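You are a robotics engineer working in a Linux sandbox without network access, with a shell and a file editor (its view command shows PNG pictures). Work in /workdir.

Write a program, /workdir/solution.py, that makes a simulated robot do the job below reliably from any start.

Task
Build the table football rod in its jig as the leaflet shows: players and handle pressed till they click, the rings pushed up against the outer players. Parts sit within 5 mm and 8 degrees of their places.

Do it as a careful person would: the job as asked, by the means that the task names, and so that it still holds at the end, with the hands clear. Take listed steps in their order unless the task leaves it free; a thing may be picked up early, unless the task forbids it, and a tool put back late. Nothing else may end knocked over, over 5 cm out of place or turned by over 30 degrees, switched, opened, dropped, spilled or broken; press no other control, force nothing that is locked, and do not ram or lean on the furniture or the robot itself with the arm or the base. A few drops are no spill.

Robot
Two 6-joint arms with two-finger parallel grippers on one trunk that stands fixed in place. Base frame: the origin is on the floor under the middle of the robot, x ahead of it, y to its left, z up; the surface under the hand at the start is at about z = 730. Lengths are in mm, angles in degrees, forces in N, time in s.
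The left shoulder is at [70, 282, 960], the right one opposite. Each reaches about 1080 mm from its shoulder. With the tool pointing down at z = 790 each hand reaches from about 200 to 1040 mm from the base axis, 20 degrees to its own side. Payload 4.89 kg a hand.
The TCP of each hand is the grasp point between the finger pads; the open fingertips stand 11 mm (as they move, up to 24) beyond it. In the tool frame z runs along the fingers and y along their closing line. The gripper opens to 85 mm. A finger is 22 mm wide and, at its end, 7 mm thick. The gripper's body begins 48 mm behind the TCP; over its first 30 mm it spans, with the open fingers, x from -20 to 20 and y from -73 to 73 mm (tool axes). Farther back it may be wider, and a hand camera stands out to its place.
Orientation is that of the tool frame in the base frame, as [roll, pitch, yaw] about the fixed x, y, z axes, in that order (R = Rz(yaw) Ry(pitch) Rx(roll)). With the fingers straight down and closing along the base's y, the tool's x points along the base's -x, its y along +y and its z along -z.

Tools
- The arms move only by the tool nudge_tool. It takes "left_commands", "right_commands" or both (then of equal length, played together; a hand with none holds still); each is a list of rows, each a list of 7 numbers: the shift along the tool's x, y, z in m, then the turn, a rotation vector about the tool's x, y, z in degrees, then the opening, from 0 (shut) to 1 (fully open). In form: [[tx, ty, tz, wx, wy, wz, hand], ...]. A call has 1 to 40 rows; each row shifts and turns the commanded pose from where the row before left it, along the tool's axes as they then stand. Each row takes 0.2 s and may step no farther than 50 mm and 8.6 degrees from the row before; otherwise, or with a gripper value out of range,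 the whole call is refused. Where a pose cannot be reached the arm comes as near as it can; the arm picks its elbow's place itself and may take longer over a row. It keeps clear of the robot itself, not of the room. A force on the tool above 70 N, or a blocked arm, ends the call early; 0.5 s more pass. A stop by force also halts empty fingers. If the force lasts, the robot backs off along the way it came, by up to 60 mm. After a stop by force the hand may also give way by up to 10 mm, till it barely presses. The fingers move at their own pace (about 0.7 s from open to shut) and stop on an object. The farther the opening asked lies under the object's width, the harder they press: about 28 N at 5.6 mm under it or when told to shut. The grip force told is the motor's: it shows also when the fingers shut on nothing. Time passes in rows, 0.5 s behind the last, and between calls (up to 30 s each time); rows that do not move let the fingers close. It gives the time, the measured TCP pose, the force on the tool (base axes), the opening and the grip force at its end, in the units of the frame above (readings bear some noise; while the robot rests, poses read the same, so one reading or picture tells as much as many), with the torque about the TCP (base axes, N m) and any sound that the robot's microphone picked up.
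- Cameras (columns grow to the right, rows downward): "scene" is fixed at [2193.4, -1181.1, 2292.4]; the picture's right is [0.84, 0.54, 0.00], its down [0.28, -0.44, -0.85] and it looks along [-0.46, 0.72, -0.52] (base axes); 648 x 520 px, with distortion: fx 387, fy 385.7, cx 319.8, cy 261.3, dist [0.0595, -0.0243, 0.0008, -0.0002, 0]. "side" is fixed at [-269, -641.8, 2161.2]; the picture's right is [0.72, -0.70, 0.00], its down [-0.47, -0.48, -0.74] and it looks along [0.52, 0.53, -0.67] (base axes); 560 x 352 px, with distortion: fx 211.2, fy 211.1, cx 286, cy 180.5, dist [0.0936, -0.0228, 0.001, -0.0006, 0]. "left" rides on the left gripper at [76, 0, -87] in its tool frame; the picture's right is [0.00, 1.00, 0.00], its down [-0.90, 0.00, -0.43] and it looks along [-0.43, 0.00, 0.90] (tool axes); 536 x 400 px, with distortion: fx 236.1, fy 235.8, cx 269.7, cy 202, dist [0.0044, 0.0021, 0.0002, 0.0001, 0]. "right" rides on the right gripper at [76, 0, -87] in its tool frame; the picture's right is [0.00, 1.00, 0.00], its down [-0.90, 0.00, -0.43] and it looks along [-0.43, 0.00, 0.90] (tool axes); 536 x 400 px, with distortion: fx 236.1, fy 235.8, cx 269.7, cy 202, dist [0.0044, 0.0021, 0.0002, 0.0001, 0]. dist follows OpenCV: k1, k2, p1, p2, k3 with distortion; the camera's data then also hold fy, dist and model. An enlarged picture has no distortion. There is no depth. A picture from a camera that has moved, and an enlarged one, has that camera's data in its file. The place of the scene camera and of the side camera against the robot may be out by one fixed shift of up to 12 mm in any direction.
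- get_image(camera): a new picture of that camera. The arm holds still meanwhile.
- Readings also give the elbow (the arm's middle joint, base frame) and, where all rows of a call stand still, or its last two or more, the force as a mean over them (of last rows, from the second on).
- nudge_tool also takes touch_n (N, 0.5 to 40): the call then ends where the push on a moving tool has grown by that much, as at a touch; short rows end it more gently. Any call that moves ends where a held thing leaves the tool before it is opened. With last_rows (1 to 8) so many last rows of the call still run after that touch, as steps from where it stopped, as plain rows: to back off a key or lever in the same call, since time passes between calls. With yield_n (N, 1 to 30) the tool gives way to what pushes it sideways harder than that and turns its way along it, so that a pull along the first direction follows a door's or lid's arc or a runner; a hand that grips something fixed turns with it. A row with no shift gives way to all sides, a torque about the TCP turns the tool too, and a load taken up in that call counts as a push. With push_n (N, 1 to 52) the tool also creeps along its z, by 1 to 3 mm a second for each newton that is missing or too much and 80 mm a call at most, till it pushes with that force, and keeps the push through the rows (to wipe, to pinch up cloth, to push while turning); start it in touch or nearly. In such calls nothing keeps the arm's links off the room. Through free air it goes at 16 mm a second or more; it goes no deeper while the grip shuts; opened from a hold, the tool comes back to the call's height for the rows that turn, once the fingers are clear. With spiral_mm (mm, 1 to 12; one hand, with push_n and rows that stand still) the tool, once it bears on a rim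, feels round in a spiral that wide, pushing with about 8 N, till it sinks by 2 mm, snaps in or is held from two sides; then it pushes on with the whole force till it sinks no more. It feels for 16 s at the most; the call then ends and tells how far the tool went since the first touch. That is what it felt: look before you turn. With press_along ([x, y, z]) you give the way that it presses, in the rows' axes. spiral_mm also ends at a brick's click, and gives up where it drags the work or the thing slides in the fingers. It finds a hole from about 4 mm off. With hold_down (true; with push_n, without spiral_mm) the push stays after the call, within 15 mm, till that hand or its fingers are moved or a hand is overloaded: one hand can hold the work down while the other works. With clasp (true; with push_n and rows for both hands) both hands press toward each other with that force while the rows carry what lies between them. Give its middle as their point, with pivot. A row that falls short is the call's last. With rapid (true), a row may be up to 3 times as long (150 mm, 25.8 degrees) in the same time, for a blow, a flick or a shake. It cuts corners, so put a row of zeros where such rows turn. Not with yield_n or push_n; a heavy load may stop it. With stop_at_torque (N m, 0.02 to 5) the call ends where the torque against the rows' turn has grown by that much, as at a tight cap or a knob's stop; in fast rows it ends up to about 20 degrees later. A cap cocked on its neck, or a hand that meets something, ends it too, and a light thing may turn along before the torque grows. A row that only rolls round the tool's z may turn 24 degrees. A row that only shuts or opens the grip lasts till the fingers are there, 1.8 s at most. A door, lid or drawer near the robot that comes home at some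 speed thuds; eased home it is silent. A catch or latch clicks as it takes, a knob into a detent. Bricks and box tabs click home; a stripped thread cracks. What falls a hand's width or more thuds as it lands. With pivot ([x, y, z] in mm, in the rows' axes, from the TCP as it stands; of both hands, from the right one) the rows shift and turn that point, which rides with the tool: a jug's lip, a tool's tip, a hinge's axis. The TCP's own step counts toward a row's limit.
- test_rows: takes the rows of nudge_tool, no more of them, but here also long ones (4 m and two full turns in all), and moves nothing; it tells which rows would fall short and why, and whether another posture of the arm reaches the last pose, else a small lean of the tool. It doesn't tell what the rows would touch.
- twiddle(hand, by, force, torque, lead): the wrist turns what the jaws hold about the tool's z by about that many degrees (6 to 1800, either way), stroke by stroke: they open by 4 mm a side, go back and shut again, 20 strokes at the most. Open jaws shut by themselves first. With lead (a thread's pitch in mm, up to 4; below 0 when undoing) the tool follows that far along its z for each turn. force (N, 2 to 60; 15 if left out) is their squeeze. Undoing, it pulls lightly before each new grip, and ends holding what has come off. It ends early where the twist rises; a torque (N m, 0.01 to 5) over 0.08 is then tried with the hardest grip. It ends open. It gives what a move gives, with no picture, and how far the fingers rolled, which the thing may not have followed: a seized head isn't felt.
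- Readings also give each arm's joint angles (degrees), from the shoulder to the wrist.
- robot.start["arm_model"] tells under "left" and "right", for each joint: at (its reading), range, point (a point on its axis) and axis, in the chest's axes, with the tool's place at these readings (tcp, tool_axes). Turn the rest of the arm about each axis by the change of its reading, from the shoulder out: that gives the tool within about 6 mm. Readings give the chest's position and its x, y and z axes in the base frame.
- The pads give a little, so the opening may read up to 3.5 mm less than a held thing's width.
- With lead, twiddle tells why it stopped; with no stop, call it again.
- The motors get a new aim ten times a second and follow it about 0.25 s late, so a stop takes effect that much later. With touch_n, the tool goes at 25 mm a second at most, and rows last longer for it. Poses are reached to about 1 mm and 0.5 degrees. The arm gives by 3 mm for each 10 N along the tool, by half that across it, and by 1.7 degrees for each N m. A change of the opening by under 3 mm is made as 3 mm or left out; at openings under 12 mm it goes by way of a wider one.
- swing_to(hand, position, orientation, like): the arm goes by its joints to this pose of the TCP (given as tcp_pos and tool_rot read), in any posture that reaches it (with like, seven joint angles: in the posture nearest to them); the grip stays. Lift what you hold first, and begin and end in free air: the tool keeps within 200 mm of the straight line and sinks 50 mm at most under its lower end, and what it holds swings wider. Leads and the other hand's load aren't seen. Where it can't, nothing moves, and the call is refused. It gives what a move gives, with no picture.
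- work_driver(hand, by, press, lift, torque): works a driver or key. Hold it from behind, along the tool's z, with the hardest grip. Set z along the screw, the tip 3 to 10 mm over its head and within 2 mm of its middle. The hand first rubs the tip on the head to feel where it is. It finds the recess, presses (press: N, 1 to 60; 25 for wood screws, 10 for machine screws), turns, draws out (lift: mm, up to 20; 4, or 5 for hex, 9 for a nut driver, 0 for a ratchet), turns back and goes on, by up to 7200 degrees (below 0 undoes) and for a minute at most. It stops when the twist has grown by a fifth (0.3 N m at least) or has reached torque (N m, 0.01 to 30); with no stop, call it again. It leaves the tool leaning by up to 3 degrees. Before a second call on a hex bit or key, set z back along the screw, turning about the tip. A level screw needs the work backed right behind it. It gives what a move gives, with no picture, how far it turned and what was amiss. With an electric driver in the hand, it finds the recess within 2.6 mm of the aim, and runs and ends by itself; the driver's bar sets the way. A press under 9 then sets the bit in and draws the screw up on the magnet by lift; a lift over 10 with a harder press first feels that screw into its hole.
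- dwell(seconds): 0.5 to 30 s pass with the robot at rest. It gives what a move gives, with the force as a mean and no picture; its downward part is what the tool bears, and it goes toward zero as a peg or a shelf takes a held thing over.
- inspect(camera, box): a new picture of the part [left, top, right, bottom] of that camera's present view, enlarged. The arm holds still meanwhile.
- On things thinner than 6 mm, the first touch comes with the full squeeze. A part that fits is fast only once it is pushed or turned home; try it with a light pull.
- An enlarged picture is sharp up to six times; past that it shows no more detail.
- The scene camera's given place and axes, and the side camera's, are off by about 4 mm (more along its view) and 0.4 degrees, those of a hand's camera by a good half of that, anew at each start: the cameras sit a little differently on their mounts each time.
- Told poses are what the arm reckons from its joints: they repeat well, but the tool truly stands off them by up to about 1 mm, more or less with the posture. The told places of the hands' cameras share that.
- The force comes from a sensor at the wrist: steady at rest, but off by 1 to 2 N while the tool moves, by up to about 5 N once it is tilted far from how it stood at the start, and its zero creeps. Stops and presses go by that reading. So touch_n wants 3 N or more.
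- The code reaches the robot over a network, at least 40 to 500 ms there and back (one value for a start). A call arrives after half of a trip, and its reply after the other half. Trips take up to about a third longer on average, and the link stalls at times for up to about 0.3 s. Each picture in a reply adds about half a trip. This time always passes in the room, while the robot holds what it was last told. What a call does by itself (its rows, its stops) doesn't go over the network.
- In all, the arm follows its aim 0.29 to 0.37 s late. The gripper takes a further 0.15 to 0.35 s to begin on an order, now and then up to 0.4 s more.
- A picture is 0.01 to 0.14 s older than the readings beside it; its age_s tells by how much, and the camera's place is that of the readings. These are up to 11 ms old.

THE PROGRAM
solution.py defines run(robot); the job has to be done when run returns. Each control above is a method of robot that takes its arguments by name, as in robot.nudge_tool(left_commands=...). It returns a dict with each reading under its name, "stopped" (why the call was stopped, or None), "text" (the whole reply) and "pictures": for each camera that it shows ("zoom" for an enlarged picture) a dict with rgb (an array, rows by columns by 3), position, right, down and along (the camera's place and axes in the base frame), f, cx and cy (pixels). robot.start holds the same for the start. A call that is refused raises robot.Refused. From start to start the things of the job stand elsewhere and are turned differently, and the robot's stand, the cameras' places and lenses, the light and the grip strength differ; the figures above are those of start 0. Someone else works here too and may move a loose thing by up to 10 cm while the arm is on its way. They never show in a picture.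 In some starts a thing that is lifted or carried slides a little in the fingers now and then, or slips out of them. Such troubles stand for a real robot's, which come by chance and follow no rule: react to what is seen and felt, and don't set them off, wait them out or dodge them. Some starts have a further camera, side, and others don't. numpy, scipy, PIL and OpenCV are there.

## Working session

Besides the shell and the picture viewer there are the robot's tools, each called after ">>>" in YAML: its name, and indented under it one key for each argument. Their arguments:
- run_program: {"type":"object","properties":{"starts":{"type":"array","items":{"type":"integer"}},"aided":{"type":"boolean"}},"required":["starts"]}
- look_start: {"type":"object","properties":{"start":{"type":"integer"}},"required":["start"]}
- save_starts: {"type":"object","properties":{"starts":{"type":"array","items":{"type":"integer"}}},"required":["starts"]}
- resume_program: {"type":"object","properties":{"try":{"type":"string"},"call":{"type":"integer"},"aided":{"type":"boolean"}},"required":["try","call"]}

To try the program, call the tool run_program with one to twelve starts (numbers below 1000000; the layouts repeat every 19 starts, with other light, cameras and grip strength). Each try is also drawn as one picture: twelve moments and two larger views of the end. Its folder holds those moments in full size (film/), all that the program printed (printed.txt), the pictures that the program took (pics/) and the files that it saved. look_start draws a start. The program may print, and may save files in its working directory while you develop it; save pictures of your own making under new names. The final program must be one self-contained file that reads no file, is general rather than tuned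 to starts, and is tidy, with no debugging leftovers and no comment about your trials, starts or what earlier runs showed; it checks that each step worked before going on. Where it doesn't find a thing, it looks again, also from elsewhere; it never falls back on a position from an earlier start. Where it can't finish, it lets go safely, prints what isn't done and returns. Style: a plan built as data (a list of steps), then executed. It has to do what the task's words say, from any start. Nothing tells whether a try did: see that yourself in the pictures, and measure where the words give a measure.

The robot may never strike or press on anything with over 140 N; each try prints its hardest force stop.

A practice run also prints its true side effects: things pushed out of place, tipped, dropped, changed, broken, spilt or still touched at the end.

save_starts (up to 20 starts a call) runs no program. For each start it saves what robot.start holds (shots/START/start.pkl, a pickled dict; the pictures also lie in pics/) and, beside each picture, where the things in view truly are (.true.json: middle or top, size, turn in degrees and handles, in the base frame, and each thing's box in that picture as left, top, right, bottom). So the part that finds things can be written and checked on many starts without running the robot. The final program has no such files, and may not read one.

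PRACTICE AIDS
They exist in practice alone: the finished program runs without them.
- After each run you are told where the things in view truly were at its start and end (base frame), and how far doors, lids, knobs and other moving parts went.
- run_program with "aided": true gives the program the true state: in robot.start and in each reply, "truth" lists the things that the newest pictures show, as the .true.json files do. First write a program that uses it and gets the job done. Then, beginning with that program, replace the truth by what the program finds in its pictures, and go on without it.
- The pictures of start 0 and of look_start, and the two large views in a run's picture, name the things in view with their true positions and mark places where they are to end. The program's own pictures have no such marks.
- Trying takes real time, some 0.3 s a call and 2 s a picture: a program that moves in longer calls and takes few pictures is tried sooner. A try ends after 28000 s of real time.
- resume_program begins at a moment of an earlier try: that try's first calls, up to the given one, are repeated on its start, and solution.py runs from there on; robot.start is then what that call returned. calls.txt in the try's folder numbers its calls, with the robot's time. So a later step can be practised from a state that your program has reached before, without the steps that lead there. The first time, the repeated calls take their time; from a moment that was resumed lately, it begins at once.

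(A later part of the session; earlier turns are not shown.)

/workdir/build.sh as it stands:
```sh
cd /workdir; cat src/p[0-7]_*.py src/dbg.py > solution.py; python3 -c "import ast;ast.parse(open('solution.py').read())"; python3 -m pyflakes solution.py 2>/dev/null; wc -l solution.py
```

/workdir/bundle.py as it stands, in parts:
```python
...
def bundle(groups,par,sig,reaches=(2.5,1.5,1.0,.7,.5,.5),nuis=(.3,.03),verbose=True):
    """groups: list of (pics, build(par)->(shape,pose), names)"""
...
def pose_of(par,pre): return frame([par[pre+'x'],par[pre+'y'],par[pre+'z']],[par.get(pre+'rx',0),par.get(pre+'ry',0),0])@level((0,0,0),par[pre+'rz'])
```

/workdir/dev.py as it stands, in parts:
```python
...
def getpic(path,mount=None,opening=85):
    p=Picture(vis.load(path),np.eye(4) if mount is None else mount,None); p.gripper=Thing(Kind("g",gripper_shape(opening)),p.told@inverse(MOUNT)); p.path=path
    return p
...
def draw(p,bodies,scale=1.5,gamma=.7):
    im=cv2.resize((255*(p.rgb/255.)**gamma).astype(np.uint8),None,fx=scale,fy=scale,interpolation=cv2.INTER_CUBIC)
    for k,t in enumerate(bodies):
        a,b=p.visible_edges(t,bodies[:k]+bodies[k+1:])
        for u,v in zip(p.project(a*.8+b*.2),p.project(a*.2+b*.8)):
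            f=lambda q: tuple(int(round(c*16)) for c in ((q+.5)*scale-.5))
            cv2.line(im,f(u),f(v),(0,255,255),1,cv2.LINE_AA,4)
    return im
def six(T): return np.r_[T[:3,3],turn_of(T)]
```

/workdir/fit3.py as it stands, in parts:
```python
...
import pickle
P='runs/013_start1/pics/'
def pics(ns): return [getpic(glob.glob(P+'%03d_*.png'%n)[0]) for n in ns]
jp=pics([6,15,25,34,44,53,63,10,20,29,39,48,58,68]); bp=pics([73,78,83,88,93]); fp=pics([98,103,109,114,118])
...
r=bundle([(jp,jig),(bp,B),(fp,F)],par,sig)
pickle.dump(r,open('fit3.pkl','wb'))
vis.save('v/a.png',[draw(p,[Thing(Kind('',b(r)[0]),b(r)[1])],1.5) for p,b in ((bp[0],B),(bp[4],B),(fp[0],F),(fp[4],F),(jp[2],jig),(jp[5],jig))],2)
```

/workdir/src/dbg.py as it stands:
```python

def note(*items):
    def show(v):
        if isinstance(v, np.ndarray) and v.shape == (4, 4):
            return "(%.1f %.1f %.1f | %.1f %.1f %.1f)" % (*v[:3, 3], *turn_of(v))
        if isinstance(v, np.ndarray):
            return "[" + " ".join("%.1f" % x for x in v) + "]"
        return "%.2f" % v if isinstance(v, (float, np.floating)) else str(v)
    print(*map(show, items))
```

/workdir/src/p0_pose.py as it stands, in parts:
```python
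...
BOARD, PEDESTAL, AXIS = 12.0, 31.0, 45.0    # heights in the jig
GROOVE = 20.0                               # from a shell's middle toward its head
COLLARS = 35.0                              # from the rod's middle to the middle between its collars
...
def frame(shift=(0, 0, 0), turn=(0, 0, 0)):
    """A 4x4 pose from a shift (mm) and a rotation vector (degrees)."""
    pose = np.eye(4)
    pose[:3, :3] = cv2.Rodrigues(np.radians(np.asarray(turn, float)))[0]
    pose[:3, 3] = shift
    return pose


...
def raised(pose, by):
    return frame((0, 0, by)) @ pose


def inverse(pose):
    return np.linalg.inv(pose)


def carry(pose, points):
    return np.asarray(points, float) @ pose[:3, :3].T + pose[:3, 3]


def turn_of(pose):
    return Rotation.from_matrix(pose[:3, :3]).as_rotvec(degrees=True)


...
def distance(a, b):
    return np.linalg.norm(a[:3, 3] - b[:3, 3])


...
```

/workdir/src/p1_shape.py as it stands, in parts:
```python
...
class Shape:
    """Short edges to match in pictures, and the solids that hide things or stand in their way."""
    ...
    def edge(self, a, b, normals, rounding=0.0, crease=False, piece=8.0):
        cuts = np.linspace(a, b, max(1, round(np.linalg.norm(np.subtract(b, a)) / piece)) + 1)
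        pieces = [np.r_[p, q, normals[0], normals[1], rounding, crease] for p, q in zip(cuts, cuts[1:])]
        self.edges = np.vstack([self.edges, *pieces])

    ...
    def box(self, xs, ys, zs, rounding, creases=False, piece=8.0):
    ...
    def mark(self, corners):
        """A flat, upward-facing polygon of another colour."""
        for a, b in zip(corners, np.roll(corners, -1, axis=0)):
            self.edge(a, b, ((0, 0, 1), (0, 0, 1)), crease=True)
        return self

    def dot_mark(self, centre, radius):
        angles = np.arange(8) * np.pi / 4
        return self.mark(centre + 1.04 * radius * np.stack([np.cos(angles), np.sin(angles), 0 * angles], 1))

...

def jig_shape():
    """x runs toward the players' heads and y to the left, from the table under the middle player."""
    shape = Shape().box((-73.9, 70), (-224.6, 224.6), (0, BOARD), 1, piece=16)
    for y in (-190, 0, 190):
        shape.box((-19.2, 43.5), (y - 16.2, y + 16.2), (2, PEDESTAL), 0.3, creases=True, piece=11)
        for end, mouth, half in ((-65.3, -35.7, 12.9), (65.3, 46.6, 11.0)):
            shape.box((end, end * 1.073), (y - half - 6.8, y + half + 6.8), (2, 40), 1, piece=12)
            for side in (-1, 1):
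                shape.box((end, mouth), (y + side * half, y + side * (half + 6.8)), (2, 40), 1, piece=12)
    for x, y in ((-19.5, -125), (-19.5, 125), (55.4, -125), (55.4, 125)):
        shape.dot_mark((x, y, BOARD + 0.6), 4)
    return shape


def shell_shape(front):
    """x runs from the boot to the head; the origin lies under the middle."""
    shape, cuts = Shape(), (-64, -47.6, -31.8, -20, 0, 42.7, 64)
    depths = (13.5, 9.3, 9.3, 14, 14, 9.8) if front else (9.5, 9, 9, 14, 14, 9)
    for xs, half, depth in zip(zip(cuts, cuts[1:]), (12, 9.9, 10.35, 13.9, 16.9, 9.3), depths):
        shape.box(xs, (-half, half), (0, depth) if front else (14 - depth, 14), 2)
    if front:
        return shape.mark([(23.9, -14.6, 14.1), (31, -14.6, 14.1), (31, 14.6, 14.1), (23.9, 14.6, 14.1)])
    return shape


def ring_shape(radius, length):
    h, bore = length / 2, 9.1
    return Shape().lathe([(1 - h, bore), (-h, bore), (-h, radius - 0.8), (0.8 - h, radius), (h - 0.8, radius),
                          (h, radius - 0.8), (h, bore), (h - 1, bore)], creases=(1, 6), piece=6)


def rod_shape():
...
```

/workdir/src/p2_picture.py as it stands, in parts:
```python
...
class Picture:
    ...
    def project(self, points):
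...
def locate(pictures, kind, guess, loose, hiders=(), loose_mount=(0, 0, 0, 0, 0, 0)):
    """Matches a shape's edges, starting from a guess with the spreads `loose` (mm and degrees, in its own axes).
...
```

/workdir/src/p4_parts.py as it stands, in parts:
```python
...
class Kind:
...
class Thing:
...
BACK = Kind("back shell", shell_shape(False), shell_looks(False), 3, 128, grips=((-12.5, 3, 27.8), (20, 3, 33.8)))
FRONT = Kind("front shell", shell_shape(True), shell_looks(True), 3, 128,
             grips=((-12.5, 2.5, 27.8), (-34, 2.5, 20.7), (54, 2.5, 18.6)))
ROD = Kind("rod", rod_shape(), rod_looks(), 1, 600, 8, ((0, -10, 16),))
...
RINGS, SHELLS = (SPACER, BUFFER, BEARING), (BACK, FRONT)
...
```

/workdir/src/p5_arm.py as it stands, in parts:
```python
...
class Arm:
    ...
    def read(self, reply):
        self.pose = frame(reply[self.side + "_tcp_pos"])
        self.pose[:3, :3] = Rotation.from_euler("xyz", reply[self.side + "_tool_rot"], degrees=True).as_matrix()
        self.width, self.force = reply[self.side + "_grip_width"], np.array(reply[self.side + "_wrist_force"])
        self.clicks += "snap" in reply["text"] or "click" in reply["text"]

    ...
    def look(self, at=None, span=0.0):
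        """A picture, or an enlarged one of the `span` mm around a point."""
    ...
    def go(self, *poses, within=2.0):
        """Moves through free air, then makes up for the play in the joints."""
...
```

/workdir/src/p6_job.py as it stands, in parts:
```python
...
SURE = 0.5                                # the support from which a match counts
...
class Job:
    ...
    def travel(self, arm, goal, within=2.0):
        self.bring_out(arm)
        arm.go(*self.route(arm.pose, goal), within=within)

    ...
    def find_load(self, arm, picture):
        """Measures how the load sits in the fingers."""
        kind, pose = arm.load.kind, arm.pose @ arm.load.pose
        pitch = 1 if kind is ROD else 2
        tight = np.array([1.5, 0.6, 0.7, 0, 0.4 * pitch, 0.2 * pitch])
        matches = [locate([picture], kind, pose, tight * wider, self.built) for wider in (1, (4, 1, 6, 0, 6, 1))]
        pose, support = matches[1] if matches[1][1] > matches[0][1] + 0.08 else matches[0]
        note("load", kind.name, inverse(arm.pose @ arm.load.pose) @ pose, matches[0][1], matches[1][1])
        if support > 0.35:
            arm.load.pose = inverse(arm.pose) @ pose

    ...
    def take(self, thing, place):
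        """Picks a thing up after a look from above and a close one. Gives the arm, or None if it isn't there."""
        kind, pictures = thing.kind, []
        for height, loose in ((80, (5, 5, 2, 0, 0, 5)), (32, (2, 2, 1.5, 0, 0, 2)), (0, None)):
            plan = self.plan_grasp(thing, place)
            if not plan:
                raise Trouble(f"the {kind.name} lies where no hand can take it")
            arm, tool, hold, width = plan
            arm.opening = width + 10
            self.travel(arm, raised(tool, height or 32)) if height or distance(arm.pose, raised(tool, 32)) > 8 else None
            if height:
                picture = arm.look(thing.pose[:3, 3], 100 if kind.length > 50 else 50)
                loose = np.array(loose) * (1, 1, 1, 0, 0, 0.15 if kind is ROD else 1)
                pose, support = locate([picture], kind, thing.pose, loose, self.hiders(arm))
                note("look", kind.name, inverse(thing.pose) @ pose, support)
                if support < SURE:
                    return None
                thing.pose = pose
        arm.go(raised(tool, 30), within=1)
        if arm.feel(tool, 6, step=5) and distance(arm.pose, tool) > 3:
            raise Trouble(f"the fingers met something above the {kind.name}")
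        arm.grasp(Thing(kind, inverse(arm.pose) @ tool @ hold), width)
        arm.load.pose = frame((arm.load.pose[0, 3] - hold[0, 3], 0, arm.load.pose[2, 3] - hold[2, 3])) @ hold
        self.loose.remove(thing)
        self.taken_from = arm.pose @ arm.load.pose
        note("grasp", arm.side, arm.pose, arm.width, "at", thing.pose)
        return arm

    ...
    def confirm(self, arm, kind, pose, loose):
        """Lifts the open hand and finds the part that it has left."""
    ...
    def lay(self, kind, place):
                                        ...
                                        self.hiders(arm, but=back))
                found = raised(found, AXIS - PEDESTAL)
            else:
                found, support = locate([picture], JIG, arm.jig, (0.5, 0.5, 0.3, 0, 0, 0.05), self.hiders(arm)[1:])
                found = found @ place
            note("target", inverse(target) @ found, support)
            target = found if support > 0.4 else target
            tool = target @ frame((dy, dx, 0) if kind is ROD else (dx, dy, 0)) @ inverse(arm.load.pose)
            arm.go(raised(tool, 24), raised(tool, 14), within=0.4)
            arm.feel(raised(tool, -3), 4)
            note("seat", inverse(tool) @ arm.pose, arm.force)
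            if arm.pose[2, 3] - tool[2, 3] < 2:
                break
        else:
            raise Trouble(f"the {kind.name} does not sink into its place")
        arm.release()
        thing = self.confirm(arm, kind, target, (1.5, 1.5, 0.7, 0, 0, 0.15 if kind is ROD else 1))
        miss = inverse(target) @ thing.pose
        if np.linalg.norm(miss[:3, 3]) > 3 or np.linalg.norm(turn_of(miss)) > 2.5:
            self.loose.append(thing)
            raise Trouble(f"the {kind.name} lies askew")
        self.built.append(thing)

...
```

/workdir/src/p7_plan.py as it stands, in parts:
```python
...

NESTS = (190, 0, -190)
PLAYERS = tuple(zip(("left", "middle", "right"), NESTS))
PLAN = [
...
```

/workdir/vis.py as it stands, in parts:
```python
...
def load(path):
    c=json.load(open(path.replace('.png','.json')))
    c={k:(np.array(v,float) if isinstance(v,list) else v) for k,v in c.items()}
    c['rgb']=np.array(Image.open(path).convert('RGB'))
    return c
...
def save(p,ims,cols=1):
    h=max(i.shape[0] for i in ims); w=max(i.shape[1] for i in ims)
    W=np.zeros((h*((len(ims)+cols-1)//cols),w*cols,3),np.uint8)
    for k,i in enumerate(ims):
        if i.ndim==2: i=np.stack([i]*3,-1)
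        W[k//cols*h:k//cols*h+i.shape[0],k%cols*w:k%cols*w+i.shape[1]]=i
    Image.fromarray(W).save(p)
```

View /workdir/v/a.png

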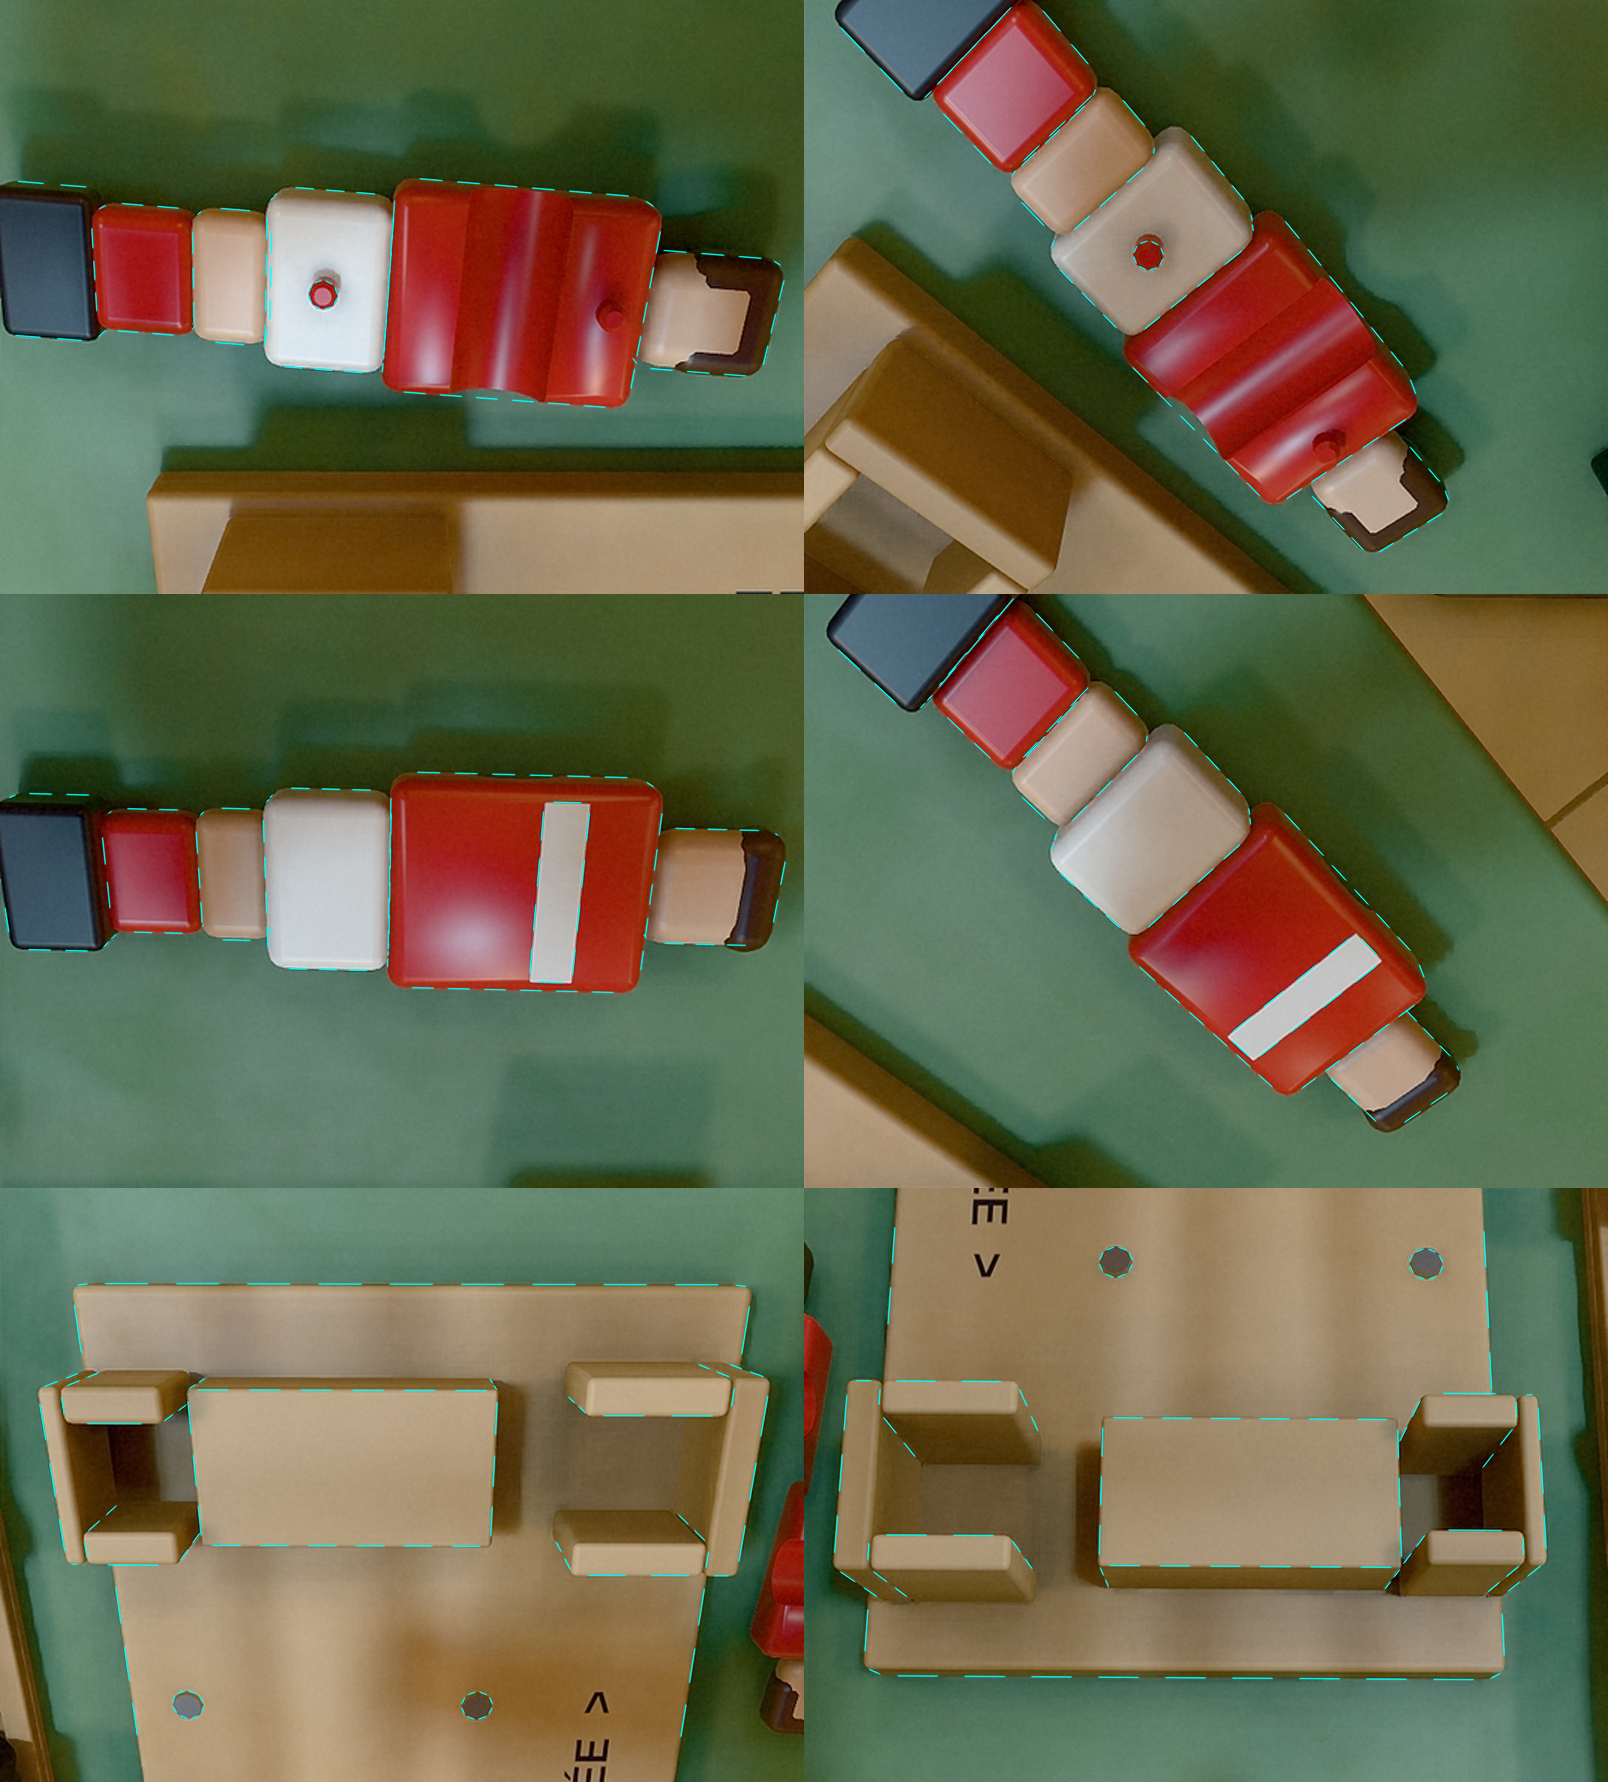

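```bash
cd /workdir && cat > fit4.py <<'EOF'
from bundle import *
import pickle
P='runs/013_start1/pics/'
def pics(ns): return [getpic(glob.glob(P+'%03d_*.png'%n)[0]) for n in ns]
bp=pics([73,78,83,88,93]); fp=pics([98,103,109,114,118])
r=pickle.load(open('fit3.pkl','rb'))
par={f'm{k}':r[f'm{k}'] for k in range(6)}; sig={}
def shell(pre,front):
    def build(p):
        g=lambda k:p['S'+k]; s=Shape()
        cuts=[g('c0'),g('c1'),g('c2'),-20,0,43,g('c6')]
        for n in range(6):
            d=14 if n in(3,4) else g(pre+f'd{n}')
            s.box(cuts[n:n+2],(-g(f'h{n}'),g(f'h{n}')),(0,d) if front else (14-d,14),g(f'r{n}'),piece=5.3)
        s.box((g(pre+'ha'),g('hb')),(-g('hh'),g('hh')),(g(pre+'hl'),g(pre+'ht')),g('hr'),piece=5.3)
        if front: s.mark([(g('s0'),-g('sh'),g('sz')),(g('s1'),-g('sh'),g('sz')),(g('s1'),g('sh'),g('sz')),(g('s0'),g('sh'),g('sz'))])
        else:
            s.dot_mark((g('p0'),0,g('pz')),g('pr'))
            for x in (20-g('g'),20+g('g')): s.edge((x,-14,14),(x,14,14),((0,0,1),(0,0,1)),crease=True)
        e=s.edges; mid=(e[:,:3]+e[:,3:6])/2
        s.edges=e[~((np.abs(mid[:,0]-20)<10)&(np.abs(mid[:,1])>13.5)&(np.abs(e[:,0]-e[:,3])>1)&((mid[:,2]<7) if front else (mid[:,2]>7)))]
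        return s,pose_of(p,'S'+pre)
    build.prefix='S'
    return build
B,F=shell('B',False),shell('F',True)
q=dict(c0=-63.3,c1=-48,c2=-32,c6=63,h0=12,h1=10,h2=10.5,h3=14,h4=17,h5=9.3,r0=1.5,r1=2,r2=2,r3=2.5,r4=3,r5=3,
 Bd0=9.5,Bd1=9,Bd2=9,Bd5=9,Fd0=13,Fd1=9,Fd2=9.5,Fd5=9.8,Bha=50,Fha=56,hb=65,hh=9.8,Bhl=4,Bht=13.7,Fhl=.3,Fht=10,hr=3,s0=23.9,s1=31,sh=14.6,sz=14.2,p0=-10.2,pz=17.2,pr=2.3,g=8.4)
for k,v in q.items(): par['S'+k]=v; sig['S'+k]=.7
for k in 'Bx By Bz Brz Fx Fy Fz Frz'.split(): par['S'+k]=r[k]; sig['S'+k]=1
par['SBz']=par['SFz']=730; sig['SBz']=sig['SFz']=.3
r=bundle([(bp,B),(fp,F)],par,sig,reaches=(1.5,1,.7,.5,.5))
pickle.dump(r,open('fit4.pkl','wb'))
def crop(p,b):
    im=draw(p,[Thing(Kind('',b(r)[0]),b(r)[1])],3); c=(p.project(carry(b(r)[1],[50,0,10]))*3).astype(int)
    c=np.clip(c,220,[im.shape[1]-220,im.shape[0]-220]); return im[c[1]-220:c[1]+220,c[0]-220:c[0]+220]
vis.save('v/a.png',[crop(p,b) for p,b in ((bp[0],B),(bp[1],B),(bp[4],B),(fp[0],F),(fp[1],F),(fp[4],F))],3)
EOF
time python3 fit4.py
```

```text
n 772 median |r| 0.047
Sc0=-63.25(0.14) Sc1=-47.72(0.06) Sc2=-31.83(0.04) Sc6=64.41(0.14) Sh0=11.86(0.05) Sh1=9.88(0.04) Sh2=10.49(0.03) Sh3=13.97(0.02) Sh4=17.05(0.02) Sh5=9.46(0.05) Sr0=1.30(0.22) Sr1=1.98(0.16) Sr2=2.13(0.11) Sr3=2.38(0.08) Sr4=3.15(0.09) Sr5=2.62(0.29) SBd0=9.50(0.50) SBd1=8.89(0.34) SBd2=8.40(0.39) SBd5=8.81(0.37) SFd0=12.69(0.22) SFd1=8.92(0.15) SFd2=9.14(0.15) SFd5=9.33(0.29) SBha=50.02(0.60) SFha=56.09(0.34) Shb=64.71(0.14) Shh=9.98(0.08) SBhl=3.65(0.58) SBht=13.72(0.25) SFhl=0.73(0.53) SFht=11.53(0.26) Shr=3.01(0.45) Ss0=23.84(0.04) Ss1=30.96(0.04) Ssh=14.52(0.06) Ssz=14.13(0.11) Sp0=-10.20(0.04) Spz=17.00(0.10) Spr=2.31(0.02) Sg=8.32(0.03) SBx=343.75(0.14) SBy=-220.97(0.14) SBz=729.78(0.15) SBrz=85.53(0.03) SFx=306.89(0.14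) SFy=-75.66(0.14) SFz=730.00(0.16) SFrz=89.06(0.03)
   073_zoom.png 99 0.05 [-0.05 -0.1   0.01  0.   -0.    0.  ]
   078_zoom.png 68 0.04 [-0.01  0.12 -0.15 -0.   -0.   -0.  ]
   083_zoom.png 66 0.05 [-0.08 -0.21  0.01  0.01 -0.    0.  ]
   088_zoom.png 65 0.03 [-0.28 -0.08  0.1   0.   -0.01  0.  ]
   093_zoom.png 92 0.04 [ 0.03  0.04 -0.31  0.    0.01 -0.01]
   098_zoom.png 85 0.05 [ 0.07 -0.01  0.01 -0.    0.   -0.  ]
   103_zoom.png 71 0.05 [-0.05  0.02 -0.13 -0.   -0.   -0.  ]
   109_zoom.png 73 0.06 [ 0.02 -0.13  0.31 -0.   -0.    0.01]
   114_zoom.png 71 0.04 [ 0.05  0.03  0.13 -0.01  0.    0.01]
   118_zoom.png 82 0.03 [ 0.    0.19 -0.31 -0.    0.   -0.01]
real	0m10.676s
user	0m11.166s
sys	0m0.345s
```

View /workdir/v/a.png

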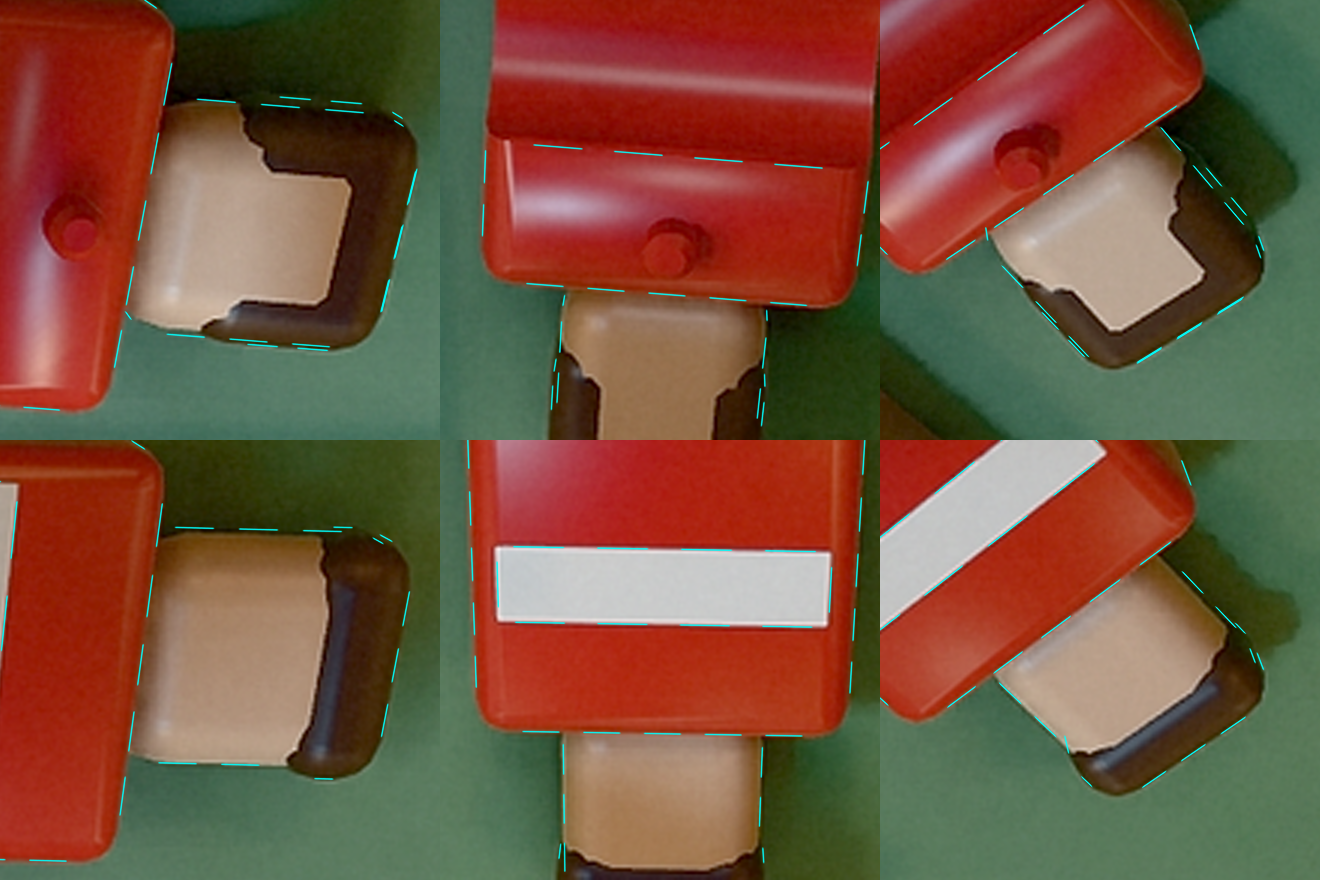

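```bash
cd /workdir && python3 - <<'EOF'
import re
s=open('src/p1_shape.py').read()
a=s.index('def jig_shape'); b=s.index('def ring_shape')
s=s[:a]+'''def jig_shape():
    """x runs toward the players' heads and y to the left, from the table under the middle player."""
    shape = Shape().box((-74.4, 70.1), (-224.8, 224.8), (0, BOARD), 0.7, piece=16)
    for y in NESTS:
        shape.box((-19.5, 43.2), (y - 16.25, y + 16.25), (2, PEDESTAL), 0.1, creases=True, piece=11)
        for back, end, mouth, half in ((-70.6, -64, -36, 12.85), (69.9, 65.6, 46.5, 11)):
            shape.box((end, back), (y - half - 6.9, y + half + 6.9), (2, 40), 0.7, piece=12)
            for side in (-1, 1):
                shape.box((end, mouth), (y + side * half, y + side * (half + 6.9)), (2, 40), 0.7, piece=12)
    for x, y in product((-19.8, 55.2), (-125, 125)):
        shape.dot_mark((x, y, BOARD + 0.8), 4)
    return shape


def shell_shape(front):
    """x runs from the boot to the head; the origin lies under the foot of the shirt."""
    shape, cuts = Shape(), (-63.2, -47.75, -31.85, -20, 0, 43, 64.7)
    halves, roundings = (11.9, 9.9, 10.5, 14, 17.05, 9.5), (1.3, 2, 2.1, 2.4, 3.1, 3)
    depths = (12.7, 8.9, 9.1, 14, 14, 9.4) if front else (9.4, 8.9, 8.6, 14, 14, 8.8)
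    for xs, half, depth, rounding in zip(zip(cuts, cuts[1:]), halves, depths, roundings):
        shape.box(xs, (-half, half), (0, depth) if front else (14 - depth, 14), rounding, piece=7)
    x, _, z = shape.edges[:, :3].T / 2 + shape.edges[:, 3:6].T / 2
    shape.edges = shape.edges[(np.abs(x - GROOVE) > 10) | ((z > 7) == front)]
    if front:
        return shape.mark([(23.85, -14.5, 14.1), (31, -14.5, 14.1), (31, 14.5, 14.1), (23.85, 14.5, 14.1)])
    for x in (GROOVE - 8.3, GROOVE + 8.3):
        shape.edge((x, -14, 14), (x, 14, 14), ((0, 0, 1), (0, 0, 1)), crease=True)
    return shape.dot_mark((-10.2, 0, 17), 2.3)


'''+s[b:]
open('src/p1_shape.py','w').write(s)
s=open('src/p0_pose.py').read()
s=s.replace("GROOVE = 20.0                               # from a shell's middle toward its head","NESTS = (190, 0, -190)                      # along the jig, from left to right\nGROOVE = 20.0                               # from a shell's origin toward its head")
open('src/p0_pose.py','w').write(s)
s=open('src/p7_plan.py').read()
s=s.replace("NESTS = (190, 0, -190)\n","")
open('src/p7_plan.py','w').write(s)
EOF
cat > t7.py <<'EOF'
from bundle import *
import pickle
P='runs/013_start1/pics/'
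r=pickle.load(open('fit4.pkl','rb')); M=frame([r[f'm{k}'] for k in range(3)],[r[f'm{k}'] for k in range(3,6)])
for kind,ns,pre in ((BACK,[73,78,83,88,93],'SB'),(FRONT,[98,103,109,114,118],'SF')):
    T=pose_of(r,pre)
    for n in ns:
        p=getpic(glob.glob(P+'%03d_*.png'%n)[0],M.copy())
        q,s=locate([p],kind,T@frame((1,-1,1),(0,0,1)),(3,3,3,0,0,2))
        print(kind.name,n,six(inverse(T)@q),round(s,2))
EOF
python3 t7.py; cat runs/019_start1/calls.txt | head -5; ls runs/019_start1/pics/*.png | xargs -n1 basename | tr '\n' ' '
```

```text
back shell 73 [ 0.05 -0.13 -0.16  0.    0.    0.01] 0.94
back shell 78 [ 0.    0.02 -0.35  0.    0.   -0.01] 0.97
back shell 83 [-0.22 -0.11  0.07  0.    0.    0.01] 0.97
back shell 88 [0.05 0.31 0.02 0.   0.   0.01] 0.98
back shell 93 [ 0.14 -0.16 -0.42  0.    0.   -0.04] 0.88
front shell 98 [-0.09 -0.01 -0.05  0.    0.   -0.05] 0.9
front shell 103 [ 0.11  0.06 -0.34  0.    0.   -0.05] 0.99
front shell 109 [0.03 0.03 0.43 0.   0.   0.  ] 0.95
front shell 114 [-0.03 -0.05  0.13  0.    0.    0.01] 0.95
front shell 118 [ 0.05 -0.06 -0.51  0.    0.   -0.05] 0.91
1 3.2 s nudge_tool
2 5.7 s nudge_tool
3 6.8 s nudge_tool
4 7.0 s get_image
5 9.2 s nudge_tool
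000_left.png 000_right.png 000_scene.png 000_side.png 005_right.png 007_right.png 010_right.png 012_right.png 016_left.png 019_left.png 022_left.png 024_left.png 027_left.png 030_left.png 034_right.png 037_right.png 040_right.png 043_right.png 049_zoom.png 052_zoom.png 059_left.png 069_left.png 074_zoom.png 078_zoom.png 085_right.png 089_right.png 097_right.png 106_right.png 110_zoom.png 113_zoom.png 120_right.png 127_right.png 135_right.png 143_right.png 147_right.png 156_right.png 160_zoom.png 163_zoom.png 170_right.png 179_right.png 184_zoom.png 187_zoom.png 193_left.png 201_left.png 207_left.png 212_left.png 219_left.png 225_left.png 247_zoom.png 250_zoom.png 257_right.png 264_right.png 272_right.png 279_right.png 286_right.png 294_right.png 299_right.png 307_right.png 320_zoom.png 324_zoom.png 330_right.png 335_right.png 343_right.png 350_right.png 358_right.png 
```

```bash
cd /workdir && python3 - <<'EOF'
s=open('src/p6_job.py').read()
s=s.replace('''            self.travel(arm, raised(tool, height or 32)) if height or distance(arm.pose, raised(tool, 32)) > 8 else None
            if height:
                picture = arm.look(thing.pose[:3, 3], 100 if kind.length > 50 else 50)
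                loose = np.array(loose) * (1, 1, 1, 0, 0, 0.15 if kind is ROD else 1)
                pose, support = locate([picture], kind, thing.pose, loose, self.hiders(arm))
                note("look", kind.name, inverse(thing.pose) @ pose, support)
                if support < SURE:
                    return None
                thing.pose = pose
''','''            if height or distance(arm.pose, raised(tool, 32)) > 8:
                self.travel(arm, raised(tool, height or 32))
            if height:
                picture = arm.look(thing.pose[:3, 3], 100 if kind.length > 50 else 50)
                loose = np.array(loose) * (1, 1, 1, 0, 0, 0.15 if kind is ROD else 1)
                if kind in SHELLS and abs(thing.pose[2, 3] - arm.jig[2, 3]) < 5:
                    thing.pose[2, 3], loose[2] = arm.jig[2, 3], 0.1
                pose, support = locate([picture], kind, thing.pose, loose, self.hiders(arm))
                note("look", kind.name, inverse(thing.pose) @ pose, support)
                if support < SURE:
                    return None
                thing.pose = pose
''')
s=s.replace("tight = np.array([1.5, 0.6, 0.7, 0, 0.4 * pitch, 0.2 * pitch])","tight = np.array([1.5, 0.6, 0.3, 0, 0.2 * pitch, 0.2 * pitch])")
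s=s.replace("for wider in (1, (4, 1, 6, 0, 6, 1))]","for wider in (1, (4, 1, 14, 0, 12, 1))]")
s=s.replace('''matches[0][1], matches[1][1])''','''matches[0][1], "wide", inverse(arm.pose @ arm.load.pose) @ matches[1][0], matches[1][1])''')
s=s.replace('''            arm.go(raised(tool, 24), raised(tool, 14), within=0.4)
''','''            arm.go(raised(tool, 24), raised(tool, 17))
            for height in (13, 10, 7):
                arm.go(raised(tool, height), within=0.7)
                note("  near", inverse(raised(tool, height)) @ arm.pose)
''')
s=s.replace('''thing = self.confirm(arm, kind, target, (1.5, 1.5, 0.7, 0, 0, 0.15 if kind is ROD else 1))''','''thing = self.confirm(arm, kind, target, (1.5, 1.5, 1.5, 0, *((0.15, 0.15) if kind is ROD else (1.5, 1))))''')
open('src/p6_job.py','w').write(s)
open('src/dbg.py','w').write('''

def note(*items):
    def show(v):
        if isinstance(v, np.ndarray) and v.shape == (4, 4):
            return "(%.1f %.1f %.1f | %.1f %.1f %.1f)" % (*v[:3, 3], *turn_of(v))
        if isinstance(v, np.ndarray):
            return "[" + " ".join("%.1f" % x for x in v) + "]"
        return "%.2f" % v if isinstance(v, (float, np.floating)) else str(v)
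    print(*map(show, items))


import pickle, time
LOG = []
_locate, _run = locate, run


def locate(pictures, kind, guess, loose, hiders=(), loose_mount=(0, 0, 0, 0, 0, 0)):
    pics = [(p.told.copy(), p.centre, p.mount.copy(), p.gripper.pose, p.gripper.kind.shape.solids[0, 1] * 2 + 1) for p in pictures]
    out = _locate(pictures, kind, guess, loose, hiders, loose_mount)
    import sys
    LOG.append(dict(pics=pics, kind=kind.name, guess=guess.copy(), loose=np.array(loose), by=sys._getframe(1).f_code.co_name,
                    hiders=[(t.kind.name, t.pose.copy()) for t in hiders], out=out))
    return out


def run(robot):
    try:
        _run(robot)
    finally:
        pickle.dump(LOG, open("log.pkl", "wb"))
''')
EOF
bash build.sh
```

```text
1182 solution.py
```

>>> run_program:
  starts: [1]
  aided: true

```text
start 1: the program ran to its end; ended at 657 s after 461 calls; force stops 0; side effects: none; picture: runs/020_start1/film.png
truly, at the start (base frame, mm): player back shell middle [395.0, 318.0, 739.0], turned -118.0 degrees; player back shell middle [344.0, -220.0, 739.0], turned -4.0 degrees; player back shell middle [558.0, -427.0, 739.0], turned 103.0 degrees; football rod middle [631.0, -80.0, 758.0], turned 0.0 degrees; spacer middle [572.0, 74.0, 749.0], turned 0.0 degrees; buffer middle [572.0, -74.0, 751.0], turned 91.0 degrees; spacer middle [572.0, 149.0, 749.0], turned 0.0 degrees; buffer middle [572.0, -139.0, 751.0], turned -90.0 degrees; bearing middle [572.0, 5.0, 753.0], turned 180.0 degrees; player front shell middle [325.0, 133.0, 737.0], turned 11.0 degrees; player front shell middle [307.0, -75.0, 737.0], turned -1.0 degrees; player front shell middle [323.0, -465.0, 737.0], turned 11.0 degrees; rod handle middle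 [572.0, -255.0, 750.0], turned -2.0 degrees; leaflet middle [770.0, -185.0, 863.0], turned -92.0 degrees
truly, at the end (base frame, mm): player back shell middle [455.0, 149.0, 770.0], turned -90.0 degrees; player back shell middle [456.0, -39.0, 770.0], turned -90.0 degrees; player back shell middle [456.0, -230.0, 770.0], turned -90.0 degrees; football rod middle [475.0, -73.0, 775.0], turned -180.0 degrees; spacer middle [476.0, -253.0, 774.0], turned 0.0 degrees; buffer middle [473.0, 192.0, 774.0], turned -179.0 degrees; spacer middle [474.0, 172.0, 774.0], turned 0.0 degrees; buffer middle [476.0, -273.0, 774.0], turned 0.0 degrees; bearing middle [476.0, -297.0, 774.0], turned 2.0 degrees; player front shell middle [455.0, 149.0, 782.0], turned -90.0 degrees; player front shell middle [456.0, -40.0, 782.0], turned -90.0 degrees; player front shell middle [456.0, -230.0, 782.0], turned -90.0 degrees; rod handle middle [476.0, -373.0, 774.0], turned 1.0 degrees; wash nozzle middle [370.0, -890.0, 746.0], turned -90.0 degrees; wash nozzle middle [430.0, -890.0, 746.0], turned -90.0 degrees
p right (572.2 68.0 767.0 | 127.5 127.0 -0.1) 30.00 at (572.5 73.4 749.8 | 0.0 0.0 89.9)
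load spacer (-0.1 -0.1 -0.1 | -0.0 0.0 0.0) 0.94 wide (0.1 -0.1 -0.4 | 0.0 0.4 0.0) 0.94
rod (2.4 1.2 0.0 | -0.0 -0.0 -0.0) 0.99
enter 0 0 False (5.8 0.0 -0.4 | -0.1 -0.1 0.1) [0.2 0.0 -0.2]
slide True (-8.0 -0.8 -0.5 | -0.0 0.0 0.1) [0.3 0.2 0.9]
confirm spacer (0.7 0.6 0.1 | 0.0 0.0 -0.0) 0.72
STEP thread the right buffer
look buffer (0.3 -0.6 1.2 | 0.0 0.0 -1.1) 0.82
look buffer (-0.1 0.0 -0.2 | 0.0 0.0 -0.6) 0.73
grasp right (572.5 -139.7 767.7 | 129.3 125.1 -0.3) 33.60 at (572.7 -139.6 751.6 | 0.0 0.0 88.2)
load buffer (-0.5 0.4 -0.1 | 0.0 -0.1 -0.2) 0.58 wide (1.3 0.1 -2.8 | 0.0 -1.5 0.2) 0.58
rod (1.9 1.1 0.0 | -0.0 -0.0 -0.0) 1.00
enter 0 0 False (5.1 -0.6 0.6 | 0.2 -0.1 -0.3) [-0.7 -2.0 -0.8]
load buffer (0.5 -0.5 -0.1 | -0.0 0.1 0.1) 0.57 wide (1.5 -0.2 -1.9 | 0.0 0.8 0.1) 0.58
rod (-1.5 0.9 -0.0 | -0.0 -0.0 -0.0) 0.93
enter 0 0 False (6.3 1.0 -0.5 | -0.0 -0.0 0.2) [-0.5 -0.7 0.2]
slide False (0.5 -0.2 -0.9 | -0.0 0.1 -0.1) [0.2 -1.2 1.3]
confirm buffer (-0.0 0.6 -0.3 | 0.0 -0.0 0.1) 0.99
STEP thread the bearing
look bearing (-0.2 -1.1 0.5 | 0.0 0.0 2.9) 0.97
look bearing (-0.1 -0.1 -0.4 | 0.0 0.0 -0.0) 0.96
grasp right (572.6 2.6 768.1 | -127.5 -126.8 -0.2) 36.00 at (572.9 4.1 752.7 | 0.0 0.0 89.8)
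load bearing (-0.3 0.4 0.0 | 0.0 0.0 0.0) 0.90 wide (-0.3 0.4 0.1 | -0.0 -0.0 0.0) 0.90
rod (-1.3 1.7 -0.0 | -0.0 -0.0 -0.0) 1.00
enter 0 0 False (7.2 0.8 0.0 | -0.2 -0.1 -0.5) [0.1 -0.9 0.7]
slide False (0.5 0.7 -0.4 | -0.4 -0.0 0.1) [0.8 -6.3 1.1]
confirm bearing (0.1 -0.7 -0.5 | -0.0 -0.0 -0.0) 0.94
STEP put the handle on
look handle (-0.6 0.7 1.2 | 0.0 0.0 0.1) 0.86
look handle (0.1 0.4 0.0 | 0.0 0.0 -0.1) 0.87
grasp right (572.5 -270.5 767.6 | 126.6 127.3 -0.2) 32.10 at (572.4 -256.0 751.6 | -0.0 -0.0 -90.0)
load handle (-0.4 0.2 -1.7 | -0.0 0.1 -0.1) 0.89 wide (-0.4 0.2 -1.7 | -0.0 0.1 -0.1) 0.97
rod (-1.7 1.9 0.0 | -0.0 -0.0 -0.0) 0.99
enter 0 0 False (5.9 0.9 -0.2 | -0.3 0.3 -0.2) [0.3 0.0 -0.4]
slide False (0.7 -0.6 0.2 | 0.2 -0.1 -0.2) [0.6 -4.4 0.3]
confirm handle (0.0 0.4 0.4 | 0.0 0.0 0.1) 0.91
STEP press the handle home
gap handle (-0.5 1.1 0.2 | -0.2 -0.1 0.3) 0.90 0.00
gap handle (-1.7 1.6 0.7 | -0.2 -0.6 0.2) 0.92 0.00
STEP push the right rings up
gap bearing (0.5 0.0 -0.5 | 0.4 -0.0 -0.2) 0.94 0.84
STEP push the left rings up
gap buffer (4.0 0.8 0.1 | 0.4 -0.0 -0.2) 0.78 0.76
gap buffer (-0.5 1.1 -0.0 | 0.4 -0.1 -0.1) 0.75 0.76
The rod is built.
```

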